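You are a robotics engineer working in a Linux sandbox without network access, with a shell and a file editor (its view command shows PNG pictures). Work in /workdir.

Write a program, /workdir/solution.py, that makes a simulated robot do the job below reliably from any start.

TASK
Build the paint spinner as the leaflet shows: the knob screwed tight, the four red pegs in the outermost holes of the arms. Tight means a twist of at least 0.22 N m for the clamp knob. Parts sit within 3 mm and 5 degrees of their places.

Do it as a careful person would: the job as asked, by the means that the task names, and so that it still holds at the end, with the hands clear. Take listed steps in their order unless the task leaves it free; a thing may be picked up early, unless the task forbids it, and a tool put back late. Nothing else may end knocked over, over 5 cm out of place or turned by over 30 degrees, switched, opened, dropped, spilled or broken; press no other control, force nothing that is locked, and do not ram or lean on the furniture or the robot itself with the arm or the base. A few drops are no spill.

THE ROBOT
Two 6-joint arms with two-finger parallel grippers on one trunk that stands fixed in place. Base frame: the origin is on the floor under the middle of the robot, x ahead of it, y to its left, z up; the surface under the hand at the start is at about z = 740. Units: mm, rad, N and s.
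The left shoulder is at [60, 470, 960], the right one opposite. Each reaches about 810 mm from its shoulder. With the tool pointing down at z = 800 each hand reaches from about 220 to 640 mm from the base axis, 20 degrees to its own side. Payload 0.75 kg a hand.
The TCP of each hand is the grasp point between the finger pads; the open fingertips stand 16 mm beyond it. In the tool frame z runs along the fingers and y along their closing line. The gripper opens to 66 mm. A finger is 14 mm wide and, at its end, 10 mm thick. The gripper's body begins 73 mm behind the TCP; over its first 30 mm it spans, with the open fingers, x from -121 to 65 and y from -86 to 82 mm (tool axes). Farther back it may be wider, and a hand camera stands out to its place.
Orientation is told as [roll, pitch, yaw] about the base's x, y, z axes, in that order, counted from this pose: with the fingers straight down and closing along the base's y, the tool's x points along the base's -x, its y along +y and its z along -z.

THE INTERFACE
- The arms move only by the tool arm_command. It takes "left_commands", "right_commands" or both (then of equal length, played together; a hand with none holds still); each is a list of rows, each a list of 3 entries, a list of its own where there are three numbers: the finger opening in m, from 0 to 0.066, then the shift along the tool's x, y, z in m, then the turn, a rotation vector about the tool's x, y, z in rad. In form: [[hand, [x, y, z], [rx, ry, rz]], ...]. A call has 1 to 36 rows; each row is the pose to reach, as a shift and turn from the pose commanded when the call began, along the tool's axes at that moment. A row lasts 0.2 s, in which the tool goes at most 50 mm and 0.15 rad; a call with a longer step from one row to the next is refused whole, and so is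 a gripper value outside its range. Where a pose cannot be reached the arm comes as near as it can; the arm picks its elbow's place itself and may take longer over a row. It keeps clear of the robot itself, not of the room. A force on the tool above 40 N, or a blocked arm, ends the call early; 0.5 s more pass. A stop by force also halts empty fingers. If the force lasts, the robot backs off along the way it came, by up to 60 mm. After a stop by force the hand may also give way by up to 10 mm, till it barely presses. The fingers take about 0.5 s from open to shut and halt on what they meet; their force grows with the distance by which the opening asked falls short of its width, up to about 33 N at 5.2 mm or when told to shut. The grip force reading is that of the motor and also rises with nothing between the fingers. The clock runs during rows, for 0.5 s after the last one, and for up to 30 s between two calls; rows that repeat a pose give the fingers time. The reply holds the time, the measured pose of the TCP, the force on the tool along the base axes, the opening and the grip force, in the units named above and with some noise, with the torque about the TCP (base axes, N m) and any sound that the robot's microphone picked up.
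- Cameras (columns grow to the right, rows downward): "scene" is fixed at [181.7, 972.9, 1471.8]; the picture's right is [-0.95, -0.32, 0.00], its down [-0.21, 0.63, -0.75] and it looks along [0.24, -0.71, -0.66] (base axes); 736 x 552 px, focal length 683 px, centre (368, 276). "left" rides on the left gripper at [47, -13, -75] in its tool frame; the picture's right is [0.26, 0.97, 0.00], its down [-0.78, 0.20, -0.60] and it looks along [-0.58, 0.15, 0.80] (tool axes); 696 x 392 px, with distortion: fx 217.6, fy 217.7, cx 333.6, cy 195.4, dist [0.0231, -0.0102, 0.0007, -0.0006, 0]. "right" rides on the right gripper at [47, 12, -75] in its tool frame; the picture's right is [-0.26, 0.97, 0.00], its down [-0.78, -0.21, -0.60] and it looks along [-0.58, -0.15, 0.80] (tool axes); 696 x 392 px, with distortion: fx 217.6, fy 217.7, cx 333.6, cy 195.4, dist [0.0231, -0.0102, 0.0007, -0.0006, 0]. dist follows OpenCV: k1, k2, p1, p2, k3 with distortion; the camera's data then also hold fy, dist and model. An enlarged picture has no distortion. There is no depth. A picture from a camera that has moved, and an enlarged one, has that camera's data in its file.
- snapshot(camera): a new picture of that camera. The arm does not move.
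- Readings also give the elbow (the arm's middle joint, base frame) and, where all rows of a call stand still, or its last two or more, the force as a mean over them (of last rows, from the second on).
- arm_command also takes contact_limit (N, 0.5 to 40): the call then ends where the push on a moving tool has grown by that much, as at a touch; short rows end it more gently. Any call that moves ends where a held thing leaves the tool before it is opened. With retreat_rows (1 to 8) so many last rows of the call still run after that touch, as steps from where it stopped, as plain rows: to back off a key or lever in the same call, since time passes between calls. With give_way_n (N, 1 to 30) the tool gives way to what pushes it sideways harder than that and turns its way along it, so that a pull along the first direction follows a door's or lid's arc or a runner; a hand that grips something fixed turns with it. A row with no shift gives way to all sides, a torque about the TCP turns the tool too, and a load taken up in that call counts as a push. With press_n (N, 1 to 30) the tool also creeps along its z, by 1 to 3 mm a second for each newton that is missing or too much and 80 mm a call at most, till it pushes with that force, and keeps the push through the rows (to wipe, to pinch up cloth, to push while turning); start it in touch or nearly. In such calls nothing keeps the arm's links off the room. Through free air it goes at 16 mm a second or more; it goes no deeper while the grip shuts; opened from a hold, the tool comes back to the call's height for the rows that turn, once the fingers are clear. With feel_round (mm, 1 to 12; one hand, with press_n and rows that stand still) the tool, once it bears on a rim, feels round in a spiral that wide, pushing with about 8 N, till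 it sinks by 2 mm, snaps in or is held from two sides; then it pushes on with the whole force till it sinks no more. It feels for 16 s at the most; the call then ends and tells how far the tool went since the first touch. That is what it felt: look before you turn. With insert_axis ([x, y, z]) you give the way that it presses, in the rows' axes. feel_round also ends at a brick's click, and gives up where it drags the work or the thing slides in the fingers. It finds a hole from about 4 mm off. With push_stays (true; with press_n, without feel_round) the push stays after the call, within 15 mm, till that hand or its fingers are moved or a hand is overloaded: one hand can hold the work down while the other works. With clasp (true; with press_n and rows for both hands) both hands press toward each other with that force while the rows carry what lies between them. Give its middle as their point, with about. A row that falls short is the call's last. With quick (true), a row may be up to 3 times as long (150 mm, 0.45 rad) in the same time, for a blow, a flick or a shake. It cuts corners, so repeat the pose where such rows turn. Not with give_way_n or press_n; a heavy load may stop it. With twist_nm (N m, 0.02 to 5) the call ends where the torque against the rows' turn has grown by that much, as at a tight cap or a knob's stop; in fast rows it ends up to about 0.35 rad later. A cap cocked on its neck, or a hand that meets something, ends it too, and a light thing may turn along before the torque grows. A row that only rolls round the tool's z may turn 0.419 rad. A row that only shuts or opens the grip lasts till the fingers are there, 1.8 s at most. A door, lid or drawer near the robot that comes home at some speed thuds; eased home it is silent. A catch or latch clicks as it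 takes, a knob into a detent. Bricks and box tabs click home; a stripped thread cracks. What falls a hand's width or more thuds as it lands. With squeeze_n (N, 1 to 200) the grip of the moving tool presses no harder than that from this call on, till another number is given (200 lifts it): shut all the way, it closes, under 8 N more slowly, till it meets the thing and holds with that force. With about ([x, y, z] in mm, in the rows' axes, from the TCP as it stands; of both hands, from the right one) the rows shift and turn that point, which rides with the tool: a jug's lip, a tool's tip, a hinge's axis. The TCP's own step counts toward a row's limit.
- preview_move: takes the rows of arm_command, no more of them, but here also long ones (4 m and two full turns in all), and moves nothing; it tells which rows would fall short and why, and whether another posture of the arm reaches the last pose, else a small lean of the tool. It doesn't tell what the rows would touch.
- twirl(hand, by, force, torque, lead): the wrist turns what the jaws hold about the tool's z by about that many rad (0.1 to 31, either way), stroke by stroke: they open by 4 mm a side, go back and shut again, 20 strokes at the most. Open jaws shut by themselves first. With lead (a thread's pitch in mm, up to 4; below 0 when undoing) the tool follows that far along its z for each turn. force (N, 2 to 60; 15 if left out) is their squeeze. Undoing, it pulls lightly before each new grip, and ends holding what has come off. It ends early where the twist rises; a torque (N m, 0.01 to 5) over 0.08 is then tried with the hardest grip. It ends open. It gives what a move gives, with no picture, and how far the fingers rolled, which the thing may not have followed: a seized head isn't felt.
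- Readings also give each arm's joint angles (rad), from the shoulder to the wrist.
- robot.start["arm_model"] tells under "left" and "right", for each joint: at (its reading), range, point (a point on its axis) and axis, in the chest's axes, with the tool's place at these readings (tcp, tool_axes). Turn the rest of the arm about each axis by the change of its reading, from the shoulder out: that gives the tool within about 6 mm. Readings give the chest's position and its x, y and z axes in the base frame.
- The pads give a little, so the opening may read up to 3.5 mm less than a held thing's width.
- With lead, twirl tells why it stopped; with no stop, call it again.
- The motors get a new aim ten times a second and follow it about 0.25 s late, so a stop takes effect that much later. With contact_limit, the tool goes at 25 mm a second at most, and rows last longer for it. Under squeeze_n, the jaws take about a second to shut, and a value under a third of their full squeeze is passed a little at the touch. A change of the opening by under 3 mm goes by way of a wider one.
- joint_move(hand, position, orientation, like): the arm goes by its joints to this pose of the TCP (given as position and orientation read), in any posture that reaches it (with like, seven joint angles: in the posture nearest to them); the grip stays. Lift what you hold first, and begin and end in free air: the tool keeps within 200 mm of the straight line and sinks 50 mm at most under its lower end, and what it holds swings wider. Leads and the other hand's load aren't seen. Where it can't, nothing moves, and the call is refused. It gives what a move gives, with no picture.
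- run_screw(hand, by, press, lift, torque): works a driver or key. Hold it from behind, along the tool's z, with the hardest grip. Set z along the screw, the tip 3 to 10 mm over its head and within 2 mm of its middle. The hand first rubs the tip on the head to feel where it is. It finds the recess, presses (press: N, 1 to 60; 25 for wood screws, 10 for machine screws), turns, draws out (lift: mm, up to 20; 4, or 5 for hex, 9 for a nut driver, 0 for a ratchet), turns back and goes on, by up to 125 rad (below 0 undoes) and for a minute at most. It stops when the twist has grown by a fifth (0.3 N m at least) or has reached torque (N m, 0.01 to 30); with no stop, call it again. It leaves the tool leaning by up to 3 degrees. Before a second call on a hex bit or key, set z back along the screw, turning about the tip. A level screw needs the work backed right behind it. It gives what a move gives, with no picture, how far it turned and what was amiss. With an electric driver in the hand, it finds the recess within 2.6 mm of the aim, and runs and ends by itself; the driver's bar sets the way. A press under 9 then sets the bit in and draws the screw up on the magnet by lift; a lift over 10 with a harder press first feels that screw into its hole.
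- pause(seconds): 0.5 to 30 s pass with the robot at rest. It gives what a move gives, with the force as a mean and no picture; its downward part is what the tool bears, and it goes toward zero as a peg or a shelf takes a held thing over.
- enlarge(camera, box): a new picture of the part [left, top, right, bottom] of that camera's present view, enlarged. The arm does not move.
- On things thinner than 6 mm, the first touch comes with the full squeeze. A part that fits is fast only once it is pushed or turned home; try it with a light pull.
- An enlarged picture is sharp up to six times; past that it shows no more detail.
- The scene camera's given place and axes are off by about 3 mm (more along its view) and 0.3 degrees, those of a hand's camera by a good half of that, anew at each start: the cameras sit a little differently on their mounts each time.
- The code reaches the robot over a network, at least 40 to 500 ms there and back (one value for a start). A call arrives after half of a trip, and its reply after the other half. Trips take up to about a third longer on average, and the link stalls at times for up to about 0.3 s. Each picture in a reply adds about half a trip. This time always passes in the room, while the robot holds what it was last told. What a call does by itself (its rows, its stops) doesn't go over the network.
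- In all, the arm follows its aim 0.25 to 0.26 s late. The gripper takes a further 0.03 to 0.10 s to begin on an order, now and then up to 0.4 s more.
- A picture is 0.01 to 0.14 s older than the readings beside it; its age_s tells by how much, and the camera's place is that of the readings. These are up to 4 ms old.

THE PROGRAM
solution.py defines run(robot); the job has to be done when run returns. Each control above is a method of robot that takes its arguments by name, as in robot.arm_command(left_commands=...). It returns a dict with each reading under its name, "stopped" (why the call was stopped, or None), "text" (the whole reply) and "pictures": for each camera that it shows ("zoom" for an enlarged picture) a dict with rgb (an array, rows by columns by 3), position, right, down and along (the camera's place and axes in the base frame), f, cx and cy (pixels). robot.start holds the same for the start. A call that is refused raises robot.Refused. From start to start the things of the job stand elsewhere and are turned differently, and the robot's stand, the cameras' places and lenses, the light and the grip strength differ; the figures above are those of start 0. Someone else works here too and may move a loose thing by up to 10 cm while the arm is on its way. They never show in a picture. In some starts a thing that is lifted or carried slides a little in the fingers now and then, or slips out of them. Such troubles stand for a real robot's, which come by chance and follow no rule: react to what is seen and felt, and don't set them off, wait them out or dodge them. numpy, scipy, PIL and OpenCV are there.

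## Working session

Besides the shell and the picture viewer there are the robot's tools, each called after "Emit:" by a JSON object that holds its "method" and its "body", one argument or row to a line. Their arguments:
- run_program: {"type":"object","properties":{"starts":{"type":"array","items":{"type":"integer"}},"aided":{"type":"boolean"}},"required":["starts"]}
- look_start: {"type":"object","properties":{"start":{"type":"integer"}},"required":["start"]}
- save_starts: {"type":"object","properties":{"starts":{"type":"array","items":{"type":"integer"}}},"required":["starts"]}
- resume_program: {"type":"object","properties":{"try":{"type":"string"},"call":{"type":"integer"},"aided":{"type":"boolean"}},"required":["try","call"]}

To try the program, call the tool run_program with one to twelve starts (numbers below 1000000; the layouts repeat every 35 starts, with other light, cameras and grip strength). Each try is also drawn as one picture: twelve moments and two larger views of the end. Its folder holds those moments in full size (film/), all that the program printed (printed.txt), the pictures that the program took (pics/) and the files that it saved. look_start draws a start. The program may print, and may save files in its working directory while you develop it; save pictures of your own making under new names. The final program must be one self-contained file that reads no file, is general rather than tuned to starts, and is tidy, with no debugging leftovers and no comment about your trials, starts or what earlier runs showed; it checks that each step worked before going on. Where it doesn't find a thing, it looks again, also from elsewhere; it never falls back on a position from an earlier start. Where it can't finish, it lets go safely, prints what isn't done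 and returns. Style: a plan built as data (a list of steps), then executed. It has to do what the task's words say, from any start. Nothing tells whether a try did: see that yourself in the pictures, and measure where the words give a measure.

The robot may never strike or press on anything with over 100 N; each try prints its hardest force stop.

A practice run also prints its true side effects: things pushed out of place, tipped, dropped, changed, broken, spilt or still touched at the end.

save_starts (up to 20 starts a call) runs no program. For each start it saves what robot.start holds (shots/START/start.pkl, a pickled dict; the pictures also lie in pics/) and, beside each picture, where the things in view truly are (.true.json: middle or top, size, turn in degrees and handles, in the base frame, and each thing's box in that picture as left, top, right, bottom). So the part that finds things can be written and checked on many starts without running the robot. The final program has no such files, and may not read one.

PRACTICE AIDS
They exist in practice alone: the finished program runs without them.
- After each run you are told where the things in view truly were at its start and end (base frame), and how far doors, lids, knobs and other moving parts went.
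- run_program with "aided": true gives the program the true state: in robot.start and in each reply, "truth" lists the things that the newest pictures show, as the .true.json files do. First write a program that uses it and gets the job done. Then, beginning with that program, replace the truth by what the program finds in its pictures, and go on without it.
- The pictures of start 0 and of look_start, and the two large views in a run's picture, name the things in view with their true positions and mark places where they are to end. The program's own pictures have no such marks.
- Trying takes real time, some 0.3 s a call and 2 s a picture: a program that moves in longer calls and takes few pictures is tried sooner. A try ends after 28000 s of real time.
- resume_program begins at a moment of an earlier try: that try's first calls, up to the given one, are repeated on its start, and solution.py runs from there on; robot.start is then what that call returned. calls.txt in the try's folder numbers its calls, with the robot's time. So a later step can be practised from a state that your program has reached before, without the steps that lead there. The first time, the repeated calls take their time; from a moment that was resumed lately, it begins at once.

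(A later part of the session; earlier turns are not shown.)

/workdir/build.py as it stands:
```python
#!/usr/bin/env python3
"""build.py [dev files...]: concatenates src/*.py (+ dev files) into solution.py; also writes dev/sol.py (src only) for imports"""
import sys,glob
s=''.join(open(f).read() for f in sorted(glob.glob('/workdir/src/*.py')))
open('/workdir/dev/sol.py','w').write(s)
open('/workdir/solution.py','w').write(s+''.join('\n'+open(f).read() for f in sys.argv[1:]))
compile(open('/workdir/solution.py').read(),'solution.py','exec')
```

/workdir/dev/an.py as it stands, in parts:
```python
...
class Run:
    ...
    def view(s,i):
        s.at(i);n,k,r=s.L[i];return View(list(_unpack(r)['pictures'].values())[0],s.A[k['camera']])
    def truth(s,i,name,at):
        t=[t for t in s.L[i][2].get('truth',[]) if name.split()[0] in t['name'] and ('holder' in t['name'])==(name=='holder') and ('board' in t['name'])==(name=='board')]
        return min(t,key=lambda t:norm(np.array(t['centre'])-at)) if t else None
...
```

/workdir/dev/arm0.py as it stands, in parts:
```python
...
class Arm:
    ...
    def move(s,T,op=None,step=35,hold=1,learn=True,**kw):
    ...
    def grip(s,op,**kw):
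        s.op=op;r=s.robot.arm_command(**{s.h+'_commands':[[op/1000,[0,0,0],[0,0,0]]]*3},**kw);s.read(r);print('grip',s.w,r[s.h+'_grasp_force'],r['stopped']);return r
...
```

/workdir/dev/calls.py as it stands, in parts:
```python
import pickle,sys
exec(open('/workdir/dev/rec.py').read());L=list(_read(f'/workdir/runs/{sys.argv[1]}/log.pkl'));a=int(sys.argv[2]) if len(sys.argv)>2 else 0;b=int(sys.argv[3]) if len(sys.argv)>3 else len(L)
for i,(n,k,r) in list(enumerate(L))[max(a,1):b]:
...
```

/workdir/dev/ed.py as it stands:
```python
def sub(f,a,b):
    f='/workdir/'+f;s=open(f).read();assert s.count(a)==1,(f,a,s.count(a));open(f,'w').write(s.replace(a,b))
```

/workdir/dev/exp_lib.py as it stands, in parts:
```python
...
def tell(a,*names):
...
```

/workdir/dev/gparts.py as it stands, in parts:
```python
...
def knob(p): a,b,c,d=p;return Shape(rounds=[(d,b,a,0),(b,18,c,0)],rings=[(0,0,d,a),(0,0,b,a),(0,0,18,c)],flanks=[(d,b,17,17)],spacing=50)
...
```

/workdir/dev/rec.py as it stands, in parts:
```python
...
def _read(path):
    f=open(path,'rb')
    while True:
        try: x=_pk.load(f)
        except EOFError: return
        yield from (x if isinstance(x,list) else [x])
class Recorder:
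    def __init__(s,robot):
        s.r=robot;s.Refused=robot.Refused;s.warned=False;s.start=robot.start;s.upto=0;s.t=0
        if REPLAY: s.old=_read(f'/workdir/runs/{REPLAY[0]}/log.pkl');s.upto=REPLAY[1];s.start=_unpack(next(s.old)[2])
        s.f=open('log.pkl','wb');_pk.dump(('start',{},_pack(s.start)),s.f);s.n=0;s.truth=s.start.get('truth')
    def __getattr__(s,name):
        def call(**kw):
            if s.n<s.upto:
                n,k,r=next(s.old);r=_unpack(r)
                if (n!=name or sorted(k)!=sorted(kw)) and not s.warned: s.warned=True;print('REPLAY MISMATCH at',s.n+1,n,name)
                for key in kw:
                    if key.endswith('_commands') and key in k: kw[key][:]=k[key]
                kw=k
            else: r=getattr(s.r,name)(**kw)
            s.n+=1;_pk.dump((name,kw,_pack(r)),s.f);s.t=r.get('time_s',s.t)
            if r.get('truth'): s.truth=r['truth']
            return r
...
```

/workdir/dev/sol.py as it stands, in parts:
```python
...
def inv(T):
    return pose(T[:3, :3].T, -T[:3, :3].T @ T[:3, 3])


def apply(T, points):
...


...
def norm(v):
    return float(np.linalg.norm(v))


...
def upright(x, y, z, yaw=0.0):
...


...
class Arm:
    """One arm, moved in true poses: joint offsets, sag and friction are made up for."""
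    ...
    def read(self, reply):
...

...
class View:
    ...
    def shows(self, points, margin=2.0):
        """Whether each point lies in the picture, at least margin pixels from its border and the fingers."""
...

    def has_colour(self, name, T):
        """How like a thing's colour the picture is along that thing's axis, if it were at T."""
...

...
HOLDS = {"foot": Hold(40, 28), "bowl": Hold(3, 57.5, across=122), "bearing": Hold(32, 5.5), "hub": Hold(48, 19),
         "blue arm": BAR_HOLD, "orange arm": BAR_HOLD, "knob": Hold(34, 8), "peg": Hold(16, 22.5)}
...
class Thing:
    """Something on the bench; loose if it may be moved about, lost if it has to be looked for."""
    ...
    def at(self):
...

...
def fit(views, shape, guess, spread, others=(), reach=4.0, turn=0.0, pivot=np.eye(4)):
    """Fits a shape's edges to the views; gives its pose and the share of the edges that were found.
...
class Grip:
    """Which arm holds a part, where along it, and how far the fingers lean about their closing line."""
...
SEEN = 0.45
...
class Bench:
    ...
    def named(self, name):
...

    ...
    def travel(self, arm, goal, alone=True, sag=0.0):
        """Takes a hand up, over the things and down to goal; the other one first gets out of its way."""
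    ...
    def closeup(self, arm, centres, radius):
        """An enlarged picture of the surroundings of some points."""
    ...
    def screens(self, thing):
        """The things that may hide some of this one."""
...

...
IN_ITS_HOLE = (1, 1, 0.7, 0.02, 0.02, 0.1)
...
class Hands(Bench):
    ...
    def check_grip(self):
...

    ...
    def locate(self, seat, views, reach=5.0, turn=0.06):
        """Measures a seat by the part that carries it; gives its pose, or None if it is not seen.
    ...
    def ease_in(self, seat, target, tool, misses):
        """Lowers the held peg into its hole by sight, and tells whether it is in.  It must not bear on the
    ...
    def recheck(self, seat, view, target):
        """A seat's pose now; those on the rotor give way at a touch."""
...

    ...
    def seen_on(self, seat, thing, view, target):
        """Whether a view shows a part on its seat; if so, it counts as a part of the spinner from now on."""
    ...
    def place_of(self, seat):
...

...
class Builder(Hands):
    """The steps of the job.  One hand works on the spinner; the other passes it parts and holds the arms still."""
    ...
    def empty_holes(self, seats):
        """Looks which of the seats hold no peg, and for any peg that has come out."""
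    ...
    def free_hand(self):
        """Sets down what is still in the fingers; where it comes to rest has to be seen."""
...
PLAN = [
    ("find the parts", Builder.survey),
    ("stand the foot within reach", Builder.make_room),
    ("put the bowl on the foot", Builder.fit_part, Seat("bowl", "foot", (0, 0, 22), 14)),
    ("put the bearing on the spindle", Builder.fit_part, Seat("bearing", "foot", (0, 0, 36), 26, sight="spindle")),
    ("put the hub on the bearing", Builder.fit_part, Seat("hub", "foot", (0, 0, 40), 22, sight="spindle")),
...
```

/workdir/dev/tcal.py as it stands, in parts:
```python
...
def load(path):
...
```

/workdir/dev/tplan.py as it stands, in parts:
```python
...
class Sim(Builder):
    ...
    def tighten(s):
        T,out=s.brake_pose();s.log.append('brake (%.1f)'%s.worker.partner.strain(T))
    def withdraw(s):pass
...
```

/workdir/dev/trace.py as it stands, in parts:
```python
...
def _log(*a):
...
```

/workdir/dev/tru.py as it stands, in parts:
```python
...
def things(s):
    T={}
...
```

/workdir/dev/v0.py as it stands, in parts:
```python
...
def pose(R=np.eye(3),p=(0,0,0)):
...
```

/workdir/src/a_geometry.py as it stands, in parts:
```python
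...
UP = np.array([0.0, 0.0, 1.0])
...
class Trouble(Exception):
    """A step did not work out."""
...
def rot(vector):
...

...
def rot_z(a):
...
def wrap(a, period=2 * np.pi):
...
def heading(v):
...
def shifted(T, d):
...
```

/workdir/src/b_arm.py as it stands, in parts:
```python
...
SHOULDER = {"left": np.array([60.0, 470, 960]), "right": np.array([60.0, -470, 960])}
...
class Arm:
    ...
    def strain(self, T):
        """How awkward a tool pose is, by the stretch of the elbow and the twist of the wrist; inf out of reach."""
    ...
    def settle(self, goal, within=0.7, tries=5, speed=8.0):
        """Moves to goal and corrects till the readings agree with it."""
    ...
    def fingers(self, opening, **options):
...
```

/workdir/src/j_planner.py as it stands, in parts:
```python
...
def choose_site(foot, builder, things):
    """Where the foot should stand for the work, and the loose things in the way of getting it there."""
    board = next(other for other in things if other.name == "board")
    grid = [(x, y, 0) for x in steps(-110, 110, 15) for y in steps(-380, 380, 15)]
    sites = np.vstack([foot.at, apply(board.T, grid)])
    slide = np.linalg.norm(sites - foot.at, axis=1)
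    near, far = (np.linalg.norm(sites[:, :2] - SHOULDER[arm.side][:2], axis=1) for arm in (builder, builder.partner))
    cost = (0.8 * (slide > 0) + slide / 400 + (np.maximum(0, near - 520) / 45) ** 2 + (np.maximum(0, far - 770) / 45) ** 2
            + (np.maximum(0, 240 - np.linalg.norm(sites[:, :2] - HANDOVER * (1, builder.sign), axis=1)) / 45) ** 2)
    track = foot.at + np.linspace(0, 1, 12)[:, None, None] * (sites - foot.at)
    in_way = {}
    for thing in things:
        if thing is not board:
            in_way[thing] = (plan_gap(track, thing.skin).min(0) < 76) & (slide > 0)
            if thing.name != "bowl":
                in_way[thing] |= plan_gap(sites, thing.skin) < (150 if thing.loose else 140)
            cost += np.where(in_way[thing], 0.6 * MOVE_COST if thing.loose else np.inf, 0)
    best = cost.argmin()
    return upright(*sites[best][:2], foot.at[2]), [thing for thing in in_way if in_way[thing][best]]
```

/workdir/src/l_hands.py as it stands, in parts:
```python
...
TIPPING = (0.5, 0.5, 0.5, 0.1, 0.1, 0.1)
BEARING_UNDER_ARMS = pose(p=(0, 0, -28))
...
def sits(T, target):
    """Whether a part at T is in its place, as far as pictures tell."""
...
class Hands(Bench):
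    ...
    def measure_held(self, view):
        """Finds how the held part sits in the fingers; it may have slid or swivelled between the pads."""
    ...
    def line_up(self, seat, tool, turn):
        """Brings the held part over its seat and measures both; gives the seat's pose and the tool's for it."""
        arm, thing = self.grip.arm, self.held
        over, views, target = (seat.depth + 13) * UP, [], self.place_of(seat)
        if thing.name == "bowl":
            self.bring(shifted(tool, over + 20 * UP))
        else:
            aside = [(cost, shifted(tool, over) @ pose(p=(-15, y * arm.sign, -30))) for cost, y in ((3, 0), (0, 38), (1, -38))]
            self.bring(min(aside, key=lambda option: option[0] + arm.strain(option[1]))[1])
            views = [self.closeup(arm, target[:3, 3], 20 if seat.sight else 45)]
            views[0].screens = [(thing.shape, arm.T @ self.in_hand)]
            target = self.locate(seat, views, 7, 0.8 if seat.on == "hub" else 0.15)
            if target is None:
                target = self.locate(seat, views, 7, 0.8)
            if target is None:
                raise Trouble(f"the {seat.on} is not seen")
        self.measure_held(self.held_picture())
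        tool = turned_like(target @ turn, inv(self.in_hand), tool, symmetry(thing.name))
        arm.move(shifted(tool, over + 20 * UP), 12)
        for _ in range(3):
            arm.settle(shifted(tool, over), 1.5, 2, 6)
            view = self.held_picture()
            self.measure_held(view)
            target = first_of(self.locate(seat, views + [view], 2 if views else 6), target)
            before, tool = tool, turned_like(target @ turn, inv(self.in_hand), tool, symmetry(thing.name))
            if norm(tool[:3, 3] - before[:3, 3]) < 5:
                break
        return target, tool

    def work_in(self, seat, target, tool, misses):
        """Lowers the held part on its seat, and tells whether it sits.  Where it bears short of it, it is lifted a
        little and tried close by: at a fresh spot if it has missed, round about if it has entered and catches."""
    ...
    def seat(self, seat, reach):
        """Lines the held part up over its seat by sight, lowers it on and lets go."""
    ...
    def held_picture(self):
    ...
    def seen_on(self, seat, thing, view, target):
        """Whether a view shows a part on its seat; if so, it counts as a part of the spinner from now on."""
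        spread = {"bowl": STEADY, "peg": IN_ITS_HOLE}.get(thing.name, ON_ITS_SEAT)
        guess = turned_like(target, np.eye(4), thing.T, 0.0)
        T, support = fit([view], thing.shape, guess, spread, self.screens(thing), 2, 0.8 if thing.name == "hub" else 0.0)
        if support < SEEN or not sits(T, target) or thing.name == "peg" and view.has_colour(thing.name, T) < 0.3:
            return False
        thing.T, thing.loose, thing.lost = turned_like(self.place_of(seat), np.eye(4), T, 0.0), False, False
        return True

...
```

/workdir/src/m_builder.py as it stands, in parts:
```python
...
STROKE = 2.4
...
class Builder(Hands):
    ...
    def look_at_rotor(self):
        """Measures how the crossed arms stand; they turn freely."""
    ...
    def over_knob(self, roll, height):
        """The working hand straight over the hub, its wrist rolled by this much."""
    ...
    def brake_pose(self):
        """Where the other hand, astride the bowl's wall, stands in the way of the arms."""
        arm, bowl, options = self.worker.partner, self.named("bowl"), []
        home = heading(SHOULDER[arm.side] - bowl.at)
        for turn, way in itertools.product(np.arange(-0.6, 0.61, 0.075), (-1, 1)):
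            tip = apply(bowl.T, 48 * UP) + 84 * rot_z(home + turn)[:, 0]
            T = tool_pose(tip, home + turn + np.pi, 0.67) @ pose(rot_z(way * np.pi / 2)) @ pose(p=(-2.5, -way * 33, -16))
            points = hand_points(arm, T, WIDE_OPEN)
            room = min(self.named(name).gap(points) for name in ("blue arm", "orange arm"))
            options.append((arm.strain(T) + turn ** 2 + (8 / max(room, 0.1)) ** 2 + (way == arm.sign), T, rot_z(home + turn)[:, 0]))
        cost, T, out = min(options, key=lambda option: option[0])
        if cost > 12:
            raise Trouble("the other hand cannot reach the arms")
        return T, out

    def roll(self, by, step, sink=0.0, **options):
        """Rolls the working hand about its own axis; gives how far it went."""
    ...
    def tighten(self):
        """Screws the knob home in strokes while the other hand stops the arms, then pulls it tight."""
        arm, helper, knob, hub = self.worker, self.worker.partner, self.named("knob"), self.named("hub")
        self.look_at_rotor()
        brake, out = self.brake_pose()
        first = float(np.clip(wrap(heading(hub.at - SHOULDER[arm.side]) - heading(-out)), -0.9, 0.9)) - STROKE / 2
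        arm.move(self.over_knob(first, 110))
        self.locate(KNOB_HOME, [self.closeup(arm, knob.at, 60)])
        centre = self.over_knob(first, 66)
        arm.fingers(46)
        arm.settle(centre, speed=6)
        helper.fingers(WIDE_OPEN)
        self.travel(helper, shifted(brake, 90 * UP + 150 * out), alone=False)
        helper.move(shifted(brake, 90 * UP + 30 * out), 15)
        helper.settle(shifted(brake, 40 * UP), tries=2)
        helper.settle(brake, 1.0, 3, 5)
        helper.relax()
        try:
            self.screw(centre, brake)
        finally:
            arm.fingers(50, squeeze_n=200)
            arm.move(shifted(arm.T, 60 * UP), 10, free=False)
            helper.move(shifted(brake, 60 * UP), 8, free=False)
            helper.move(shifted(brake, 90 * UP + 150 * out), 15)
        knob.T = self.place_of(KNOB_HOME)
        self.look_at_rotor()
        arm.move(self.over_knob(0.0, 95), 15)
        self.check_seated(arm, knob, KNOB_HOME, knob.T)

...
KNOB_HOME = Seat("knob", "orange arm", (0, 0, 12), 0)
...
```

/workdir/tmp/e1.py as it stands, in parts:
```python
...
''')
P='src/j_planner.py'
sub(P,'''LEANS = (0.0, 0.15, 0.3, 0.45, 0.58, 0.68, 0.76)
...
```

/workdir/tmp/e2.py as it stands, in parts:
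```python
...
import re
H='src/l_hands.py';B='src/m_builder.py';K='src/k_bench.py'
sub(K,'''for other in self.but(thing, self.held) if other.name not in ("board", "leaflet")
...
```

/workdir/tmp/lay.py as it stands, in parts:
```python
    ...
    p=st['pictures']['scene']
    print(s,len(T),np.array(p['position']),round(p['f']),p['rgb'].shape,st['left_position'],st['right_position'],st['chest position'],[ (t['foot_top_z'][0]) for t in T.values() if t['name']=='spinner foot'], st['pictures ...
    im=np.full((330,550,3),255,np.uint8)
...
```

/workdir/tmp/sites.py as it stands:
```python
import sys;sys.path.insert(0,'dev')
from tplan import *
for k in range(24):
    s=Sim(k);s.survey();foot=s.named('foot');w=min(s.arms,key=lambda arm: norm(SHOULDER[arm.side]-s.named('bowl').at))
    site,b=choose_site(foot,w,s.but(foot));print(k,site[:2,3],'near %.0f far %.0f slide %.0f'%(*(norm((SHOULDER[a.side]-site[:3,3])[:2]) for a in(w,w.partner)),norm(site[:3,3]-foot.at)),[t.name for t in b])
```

```bash
cd /workdir && python - <<'EOF'
import sys;sys.path.insert(0,'/workdir/dev')
from ed import sub
sub('src/j_planner.py','(np.maximum(0, far - 770) / 45) ** 2','(np.maximum(0, far - 770) / 28) ** 2')
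B='src/m_builder.py'
sub(B,'''        """Where the other hand, astride the bowl's wall, stands in the way of the arms."""''','''        """Where the other hand, astride the bowl's wall, stands in the way of the arms, and the way outward
        from there; None if an arm is where the finger has to go."""''')
sub(B,'''        if cost > 12:
            raise Trouble("the other hand cannot reach the arms")
        return T, out
''','''        return (T, out) if cost < 12 else None

    def reach_knob(self, roll):
        """Puts the open fingers round the knob; gives the hand's pose."""
        arm = self.worker
        arm.move(self.over_knob(roll, 110))
        self.locate(KNOB_HOME, [self.closeup(arm, self.named("knob").at, 60)])
        arm.fingers(46)
        arm.settle(self.over_knob(roll, 66), speed=6)
        return self.over_knob(roll, 66)

    def leave_knob(self):
        self.worker.fingers(50, squeeze_n=200)
        self.worker.move(shifted(self.worker.T, 60 * UP), 10, free=False)

    def make_way_for_brake(self):
        """Turns the rotor by its knob till the other hand can get between the arms."""
        for _ in range(4):
            self.look_at_rotor()
            found = self.brake_pose()
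            if found:
                return found
            self.reach_knob(-0.3)
            self.worker.fingers(0, squeeze_n=15)
            self.roll(0.6, 0.04, 3.0)
            self.leave_knob()
        raise Trouble("the other hand cannot reach the arms")
''')
sub(B,'''        self.look_at_rotor()
        brake, out = self.brake_pose()
        first = float(np.clip(wrap(heading(hub.at - SHOULDER[arm.side]) - heading(-out)), -0.9, 0.9)) - STROKE / 2
        arm.move(self.over_knob(first, 110))
        self.locate(KNOB_HOME, [self.closeup(arm, knob.at, 60)])
        centre = self.over_knob(first, 66)
        arm.fingers(46)
        arm.settle(centre, speed=6)
''','''        brake, out = self.make_way_for_brake()
        centre = self.reach_knob(np.clip(wrap(heading(hub.at - SHOULDER[arm.side]) - heading(-out)), -0.9, 0.9) - STROKE / 2)
''')
sub(B,'''            arm.fingers(50, squeeze_n=200)
            arm.move(shifted(arm.T, 60 * UP), 10, free=False)
            helper.move''','''            self.leave_knob()
            helper.move''')
sub('dev/tplan.py',"T,out=s.brake_pose();s.log.append('brake (%.1f)'%s.worker.partner.strain(T))","f=s.brake_pose();s.log.append('brake (%.1f)'%(s.worker.partner.strain(f[0]) if f else 99))")
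# chunked logs
sub('dev/rec.py',"""    f=open(path,'rb')
    while True:
        try: x=_pk.load(f)
        except EOFError: return
        yield from (x if isinstance(x,list) else [x])
""","""    for p in [path]+[path+str(k) for k in range(1,40)]:
        if not _os.path.exists(p): return
        f=open(p,'rb')
        while True:
            try: x=_pk.load(f)
            except EOFError: break
            yield from (x if isinstance(x,list) else [x])
""")
sub('dev/rec.py',"            if r.get('truth'):","            if s.f.tell()>30e6: s.f.close();s.part+=1;s.f=open('log.pkl%d'%s.part,'wb')\n            if r.get('truth'):")
sub('dev/rec.py',"s.upto=0;","s.upto=0;s.part=0;")
EOF
./build.py; python tmp/sites.py | awk '$7>790'; (python dev/tplan.py 7 9 12 > tmp/p1.txt 2>&1 & python dev/tplan.py 18 10 16 > tmp/p2.txt 2>&1; wait); cut -c1-330 tmp/p1.txt tmp/p2.txt; grep -n "TROUBLE\|fit_part peg" runs/028_start9/trace.txt runs/028_start3/trace.txt | cut -c1-170 | head -30
```

```text
7 [338. 273.] near 341 far 793 slide 53 ['bearing', 'knob']
12 [388. 273.] near 383 far 812 slide 234 ['bearing', 'knob']
16 [499. 188.] near 522 far 791 slide 38 ['peg']
7 17 10s aside knob l0/0.00(0.0)>l0/0.00(0.0); aside bearing l0/0.00(0.0)>l0/0.00(0.0); slide 52 l0/0.00(0.0)
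9 17 11s aside hub l0/0.00(0.0)>l0/0.00(0.0); aside peg l0/0.00(0.0)>l0/0.00(0.0); aside bearing l0/0.00(0.0)>l0/0.00(0.1); slide 113 l0/0.00(0.0); orange l-30/0.45(2.0)>l-30/0.45(1.5)
12 16 12s aside knob l0/0.00(0.0)>l0/0.00(0.0); aside bearing l0/0.00(0.0)>l0/0.00(0.0); slide 233 l0/0.00(0.0)
18 17 12s aside orange l30/0.00(0.0)>l30/0.00(0.0); aside blue l-30/0.00(0.0)>l-30/0.00(0.3); aside hub l0/0.00(0.0)>l0/0.00(0.0); aside peg l0/0.00(0.0)>l0/0.00(0.0); aside peg l0/0.00(0.0)>l0/0.00(0.0); slide 118 l0/0.00(0.0)
10 15 13s aside bearing l0/0.00(0.0)>l0/0.00(0.0); orange l30/-0.58(2.3)>l30/-0.58(1.9)
16 17 12s aside peg l0/0.00(0.0)>l0/0.00(0.0); slide 37 l0/0.00(0.0)
runs/028_start9/trace.txt:210: 519  847  fit_part peg(-92, 0, 1)
runs/028_start9/trace.txt:244: 552  897     TROUBLE the peg is not in its place
runs/028_start9/trace.txt:245: 552  897  fit_part peg(-92, 0, 1)
runs/028_start9/trace.txt:250: 567  916    TROUBLE the fingers closed to 20 mm on the peg
runs/028_start9/trace.txt:251: 567  916  fit_part peg(-92, 0, 1)
runs/028_start9/trace.txt:256: 583  936    TROUBLE the fingers closed to 20 mm on the peg
runs/028_start9/trace.txt:257: 583  936  fit_part peg(-92, 0, 1)
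runs/028_start9/trace.txt:258: 583  936   TROUBLE the peg is out of reach
runs/028_start3/trace.txt:235: 568  985  fit_part peg(-92, 0, 1)
runs/028_start3/trace.txt:255: 604 1038  fit_part peg(92, 0, 1)
runs/028_start3/trace.txt:275: 640 1094  fit_part peg(-92, 0, 1)
runs/028_start3/trace.txt:276: 640 1094   TROUBLE the peg is out of reach
runs/028_start3/trace.txt:277: 640 1094  fit_part peg(-92, 0, 1)
runs/028_start3/trace.txt:278: 640 1094   TROUBLE the peg is out of reach
runs/028_start3/trace.txt:279: 640 1094  fit_part peg(-92, 0, 1)
runs/028_start3/trace.txt:280: 640 1094   TROUBLE the peg is out of reach
runs/028_start3/trace.txt:281: 640 1094  fit_part peg(-92, 0, 1)
runs/028_start3/trace.txt:282: 640 1094   TROUBLE the peg is out of reach
```

```bash
cd /workdir/dev && cat > tdry.py <<'EOF'
from an import *
import sol
r=Run('028_start3');B=r.B
tr=open(r.dir+'/trace.txt').read().splitlines()
print('\n'.join(l[:110] for l in tr[234:256]))
def last(name,n,least=.6): return [f for f in r.F if f[1]==name and f[0]<=n and f[4]>least][-1][3]
def world(n):
    o=last('orange arm',568);c=o[:3,3];yaw=heading(o[:3,0])
    return [Thing('board',upright(440,0,746)),Thing('foot',upright(c[0],c[1],746)),Thing('bowl',upright(c[0],c[1],768)),Thing('hub',upright(c[0],c[1],786,yaw)),
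      Thing('blue arm',upright(*c[:2],816,heading(last('blue arm',n)[:3,0]))),Thing('orange arm',upright(*c[:2],816,yaw)),Thing('knob',upright(*c[:2],828))]
seats=PLAN[-2][2]
for n in range(568,641):
    if r.L[n][0] in('enlarge','snapshot'):
        B.things=world(640);v=r.view(n);out=[]
        for s in seats:
            pl=B.place_of(s)
            if v.shows(apply(pl,[20*UP]))[0]:
                t=r.truth(n,'peg',pl[:3,3]+20*UP);d=norm(np.array(t['centre'])-pl[:3,3]-20*UP)
                peg=Thing('peg',pl,True);B.things.append(peg);tg=B.recheck(s,v,pl)
                T,q=fit([v],peg.shape,tg,IN_ITS_HOLE,B.screens(peg),2)
                out.append('%s%d d%.0f sup %.2f col %.2f %s %s'%(s.on[0],s.at[0],d,q,v.has_colour('peg',T),(inv(tg)@T)[:3,3],B.seen_on(s,peg,v,tg)))
        if out: print(n,r.L[n][0][:4],' | '.join(out))
EOF
python tdry.py
```

```text
 568  985  fit_part peg(-92, 0, 1)
 568  985   take peg[563. 126. 745.] l0/0.15(0.1)@[563. 126.]
 571  990      fit peg 0.74 d [-0.3 -1.1  0.2] tilt 0.6 err[ 3.9  3.1 -1.2] t0
 571  990      fit peg 0.76 d [ 1.4 -0.2 -4. ] tilt 1.4 err[ 5.1  4.2 -5.4] t0
 573  993      fit peg 0.82 d [-0.2  0.1 -1. ] tilt 0.6 err[ 3.7  4.5 -1. ] t0
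 575  994      fit peg 0.83 d [ 0.1  0.1 -0.9] tilt 0.8 err[ 3.8  4.6 -0.9] t0
 583 1006   seat peg(-92, 0, 1) l0/0.15(0.1)@[478. 232.]
 583 1006    line_up peg(-92, 0, 1)
 585 1012       fit blue arm 1.00 d [-0.6 -0.3 -0.1] tilt 0.3 err[ 0.9  3.2 -0.1] t0
 586 1012       fit peg 0.75 d [-0.5  0.1 -4.7] tilt 0.6 err[ 1.4  4.  -1. ] t1
 590 1019       fit peg 0.77 d [ 0.3  0.1 -0.4] tilt 0.5 err[ 2.6  4.5 -2. ] t0
 590 1019       fit blue arm 1.00 d [ 0.1  0.1 -0.9] tilt 0.8 err[ 0.9  3.2 -0.9] t0
 599 1032    lower off [ 0.4  0.  -1.1] F [ 0.6 -0.8  2.3] w 14.4
 600 1032      fit peg 0.76 d [-0.3  0.1  0.6] tilt 1.0 err[ 1.6  4.3 -0.5] t1
 600 1032      fit blue arm 1.00 d [-0.1 -0.1 -1.3] tilt 2.2 err[ 1.9  2.9 -1.3] t1
 600 1032    sits True [-0.2  0.4  0.9] tilt 1.5
 603 1038    check_seated peg[478. 230. 816.] peg(-92, 0, 1)
 604 1038       fit blue arm 0.99 d [-0.9 -0.2 -0.4] tilt 1.6 err[ 1.   2.8 -0.4] t0
 604 1038       fit peg 0.66 d [ 0.1 -0.2 -0.6] tilt 0.9 err[ 1.4  3.7 -1.4] t0
 604 1038     sits True [-0.1  0.2 -0.6] tilt 1.4
 604 1038  fit_part peg(92, 0, 1)
 604 1038   take peg[522.  49. 745.] l0/0.30(0.7)@[522.  49.]
585 enla b-92 d64 sup 0.16 col 0.03 [ 1.7 -3.  -0. ] False
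590 enla b-92 d27 sup 0.37 col 0.86 [-0.5 -0.5  0.8] False
600 enla b-92 d5 sup 0.73 col 0.76 [-0.8  0.   0.5] True
604 enla b-92 d5 sup 0.65 col 0.98 [-0.   0.3 -0.5] True
622 enla b92 d64 sup 0.18 col 0.01 [-1.7 -3.4  0.4] False
623 enla b92 d64 sup 0.20 col 0.01 [-1.3 -3.1  0.6] False
626 enla b92 d24 sup 0.37 col 0.58 [-0.9 -1.3  1.2] False
636 enla b92 d5 sup 0.87 col 0.21 [-0.2 -0.1  0.5] False
640 enla b92 d5 sup 0.74 col 0.92 [-0.2  0.1  1.1] True
```

```bash
cd /workdir/dev && cat > tdry2.py <<'EOF'
from an import *
import sol
r=Run('028_start9');B=r.B
def last(name,n,least=.6): return [f for f in r.F if f[1]==name and f[0]<=n and f[4]>least][-1][3]
def world(n):
    o=last('orange arm',519);c=o[:3,3];yaw=heading(o[:3,0])
    return [Thing('board',upright(440,0,746)),Thing('foot',upright(c[0],c[1],746)),Thing('bowl',upright(c[0],c[1],768)),Thing('hub',upright(c[0],c[1],786,yaw)),
      Thing('blue arm',upright(*c[:2],816,heading(last('blue arm',n)[:3,0]))),Thing('orange arm',upright(*c[:2],816,yaw)),Thing('knob',upright(*c[:2],828))]
seats=PLAN[-2][2]
for n in range(548,len(r.L)):
    if r.L[n][0] in('enlarge','snapshot'):
        B.things=world(552);v=r.view(n);out=[]
        for s in seats:
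            pl=B.place_of(s)
            if v.shows(apply(pl,[20*UP]))[0]:
                t=r.truth(n,'peg',pl[:3,3]+20*UP);d=norm(np.array(t['centre'])-pl[:3,3]-20*UP)
                peg=Thing('peg',pl,True);B.things.append(peg);tg=B.recheck(s,v,pl)
                T,q=fit([v],peg.shape,tg,IN_ITS_HOLE,B.screens(peg),2)
                out.append('%s%d d%.0f t%d sup %.2f col %.2f %s'%(s.on[0],s.at[0],d,t['tilt'],q,v.has_colour('peg',T),B.seen_on(s,peg,v,tg)))
        if out: print(n,r.L[n][0][:4],' | '.join(out))
# stubbed run of ease_in / empty_holes / free_hand
B.things=world(552);arm=B.worker=B.arms[0];s=seats[0]
peg=Thing('peg',last('peg',540),True);B.things.append(peg);B.held=peg;B.grip=Grip(arm,'peg',0,0.)
v=r.view(540);B.in_hand=inv(v.tool)@peg.T;tg=B.locate(s,[v]);tool=tg@inv(B.in_hand)
pics=iter([540,540]+[548]*20)
B.held_picture=lambda:r.view(next(pics))
Arm.fingers=lambda s,*a,**k:s.width;Arm.settle=lambda *a:None;Arm.move=lambda s,g,*a,**k:print('move',g[:3,3]-s.T[:3,3]);Arm.follow=lambda *a:None;Arm.resync=Arm.relax=lambda s:None
m=[];print(B.ease_in(s,tg,tool,m),m)
B.lower=lambda *a:None;B.free_hand();print(peg.at,peg.lost)
peg.T=B.place_of(s);peg.lost=False
snap=[n for n in range(553,len(r.L)) if r.L[n][0]=='snapshot'];print(snap)
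B.snapshot=lambda a:r.view(snap[-1]);B.closeup=lambda *a:r.view(snap[-1])
t=time.time()
try: print([x.on+str(x.at) for x in B.empty_holes(seats)],peg.loose,peg.at)
except Trouble as e: print(e)
print(time.time()-t)
EOF
python tdry2.py 2>&1 | cut -c1-220
```

```text
548 enla b-92 d8 t2 sup 0.14 col 0.64 False
552 enla b-92 d9 t20 sup 0.34 col 0.97 False
555 snap b-92 d9 t20 sup 0.47 col 0.96 False | b92 d189 t20 sup 0.19 col 0.00 False
557 enla b-92 d9 t20 sup 0.34 col 0.95 False
559 enla b-92 d9 t20 sup 0.17 col 0.74 False
570 snap b-92 d6 t0 sup 0.64 col 0.95 True | b92 d190 t0 sup 0.22 col 0.00 False
572 enla b-92 d6 t0 sup 0.82 col 0.94 True
574 enla b-92 d6 t0 sup 0.76 col 0.89 True
move [ 1.2 -0.3  0. ]
move [ 1.2 -0.3  0. ]
move [ 1.2 -0.8  2. ]
move [ 1.2 -0.8  2. ]
move [ 1.2 -0.8  2. ]
move [ 1.2 -0.8  2. ]
move [ 1.2 -0.8  2. ]
move [ 1.2 -0.8  2. ]
move [ 1.2 -0.8  2. ]
move [ 1.2 -0.8  2. ]
Traceback (most recent call last):
  File "/workdir/dev/tdry2.py", line 28, in <module>
    m=[];print(B.ease_in(s,tg,tool,m),m)
               ~~~~~~~~~^^^^^^^^^^^^^
  File "/workdir/dev/sol.py", line 1570, in ease_in
    self.measure_held(view)
    ~~~~~~~~~~~~~~~~~^^^^^^
  File "/workdir/dev/sol.py", line 1444, in measure_held
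    raise Trouble(f"the {thing.name} is not seen in the fingers")
sol.Trouble: the peg is not seen in the fingers
```

```bash
cd /workdir && python - <<'EOF'
import sys;sys.path.insert(0,'/workdir/dev')
from ed import sub
sub('src/l_hands.py','''            view = self.held_picture()
            self.measure_held(view)
            T, support = fit([view], bar.shape, at_rest, TIPPING, self.screens(bar), 4, 0.0, BEARING_UNDER_ARMS)
            if peg.at[2] - apply(at_rest, seat.at)[2] > seat.depth + 1.5:
                at_rest = T
''','''            view = self.held_picture()
            peg.T = view.tool @ self.in_hand
            view.screens = [(peg.shape, peg.T)]
            clear = peg.at[2] - apply(at_rest, seat.at)[2] > seat.depth + 1.5
            if clear:
                view.screens = []
                self.measure_held(view)
            T, support = fit([view], bar.shape, at_rest, TIPPING, self.screens(bar), 4, 0.0, BEARING_UNDER_ARMS)
            at_rest = T if clear else at_rest
''')
sub('src/l_hands.py','''            peg.T = view.tool @ self.in_hand
            view.screens = [(peg.shape, peg.T)]
            clear = peg.at[2] - apply(at_rest, seat.at)[2] > seat.depth + 1.5
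            if clear:
                view.screens = []
                self.measure_held(view)
''','''            peg.T = view.tool @ self.in_hand
            clear = peg.at[2] - apply(at_rest, seat.at)[2] > seat.depth + 1.5
            if clear:
                self.measure_held(view)
            view.screens = [(peg.shape, peg.T)]
''')
sub('src/l_hands.py','''        if support < SEEN or not sits(T, target) or thing.name == "peg" and view.has_colour(thing.name, T) < 0.3:
''','''        if support < SEEN or not sits(T, target) or thing.name == "peg" and (support < 0.52 or view.has_colour("peg", T) < 0.3):
''')
EOF
./build.py; cd dev; python tdry2.py 2>&1 | cut -c1-220 | tail -n +9 | uniq -c
```

```text
      2 move [ 1.2 -0.3  0. ]
     14 move [ 1.2 -0.8  2. ]
      1 move [ 0.   0.  19.2]
      1 False []
      1 move [ 0.  0. 40.]
      1 move [ 0.  0. 45.]
      1 [380.5 306.7 815.3] True
      1 [555, 570]
      1 ['blue arm(92, 0, 1)', 'orange arm(-92, 0, 1)', 'orange arm(92, 0, 1)'] False [383.9 306.6 817. ]
      1 0.8120219707489014
```

```bash
cd /workdir && cat > dev/inject.py <<'EOF'


# ---- dev: own drops, to practise recovery
import sys as _sys
_DROPS=__DROPS__
_bring=Builder.bring
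def _bring2(self,goal):
    key=_DROPS.get(tuple(round(x) for x in self.robot.start['left_position'][:2]+self.robot.start['right_position'][:2]))
    if key and not getattr(self,'dropped',0) and self.held.name==key[0] and sum(t.name==key[0] and t.loose for t in self.things)==1:
        arm=self.grip.arm;over=norm(goal[:2,3]-self.named('foot').at[:2])<140
        if key[1]=='bowl' and over or key[1]=='board':
            self.dropped=1;_log('INJECT',*key)
            if key[1]=='bowl':
                c=self.named('hub').at;d=goal[:3,3]-c;a=heading(self.named('blue arm').T[:3,0])+np.pi/4;a=heading(d)+wrap(a-heading(d),np.pi/2)
                self.travel(arm,pose(goal[:3,:3],c+85*rot_z(a)[:,0]+(0,0,100)))
            else: arm.move(shifted(arm.T,key[2]*UP),15);arm.move(shifted(arm.T,(-12,8,0))@pose(rot((0,.25,0))),15)
            arm.fingers(HOLDS[key[0]].width+12);self.robot.pause(seconds=1);arm.fingers(0);self.check_grip()
    _bring(self,goal)
Builder.bring=_bring2
EOF
cat > dev/mkinject.py <<'EOF'
import pickle,sys
D={}
for a in sys.argv[1:]:
    k,name,where,h=a.split(':');s=pickle.load(open(f'/workdir/shots/{k}/start.pkl','rb'))
    D[tuple(round(x) for x in list(s['left_position'][:2])+list(s['right_position'][:2]))]=(name,where,int(h))
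open('/workdir/tmp/inject.py','w').write(open('/workdir/dev/inject.py').read().replace('__DROPS__',repr(D)));print(D)
EOF
python dev/mkinject.py 11:peg:bowl:0 12:peg:board:60 14:peg:bowl:0 17:peg:board:60; python - <<'EOF'
import pickle,sys
sys.path.insert(0,'/workdir/dev')
s=pickle.load(open('/workdir/shots/17/start.pkl','rb'));print(type(s['left_position']),s['left_position'],s['right_position'])
s=pickle.load(open('/workdir/runs/028_start17/log.pkl','rb'))[2];print(type(s['left_position']),s['left_position'],s['right_position'])
EOF
./build.py dev/rec.py dev/trace.py tmp/inject.py && python -c "import solution"
```

```text
{(349, 62, 339, -244): ('peg', 'bowl', 0), (377, 400, 352, -34): ('peg', 'board', 60), (349, 58, 389, -211): ('peg', 'bowl', 0), (444, 335, 345, -80): ('peg', 'board', 60)}
<class 'list'> [443.9, 334.8, 1038.5] [344.9, -79.6, 1018.1]
<class 'list'> [443.9, 334.8, 1038.5] [344.9, -79.6, 1018.1]
```

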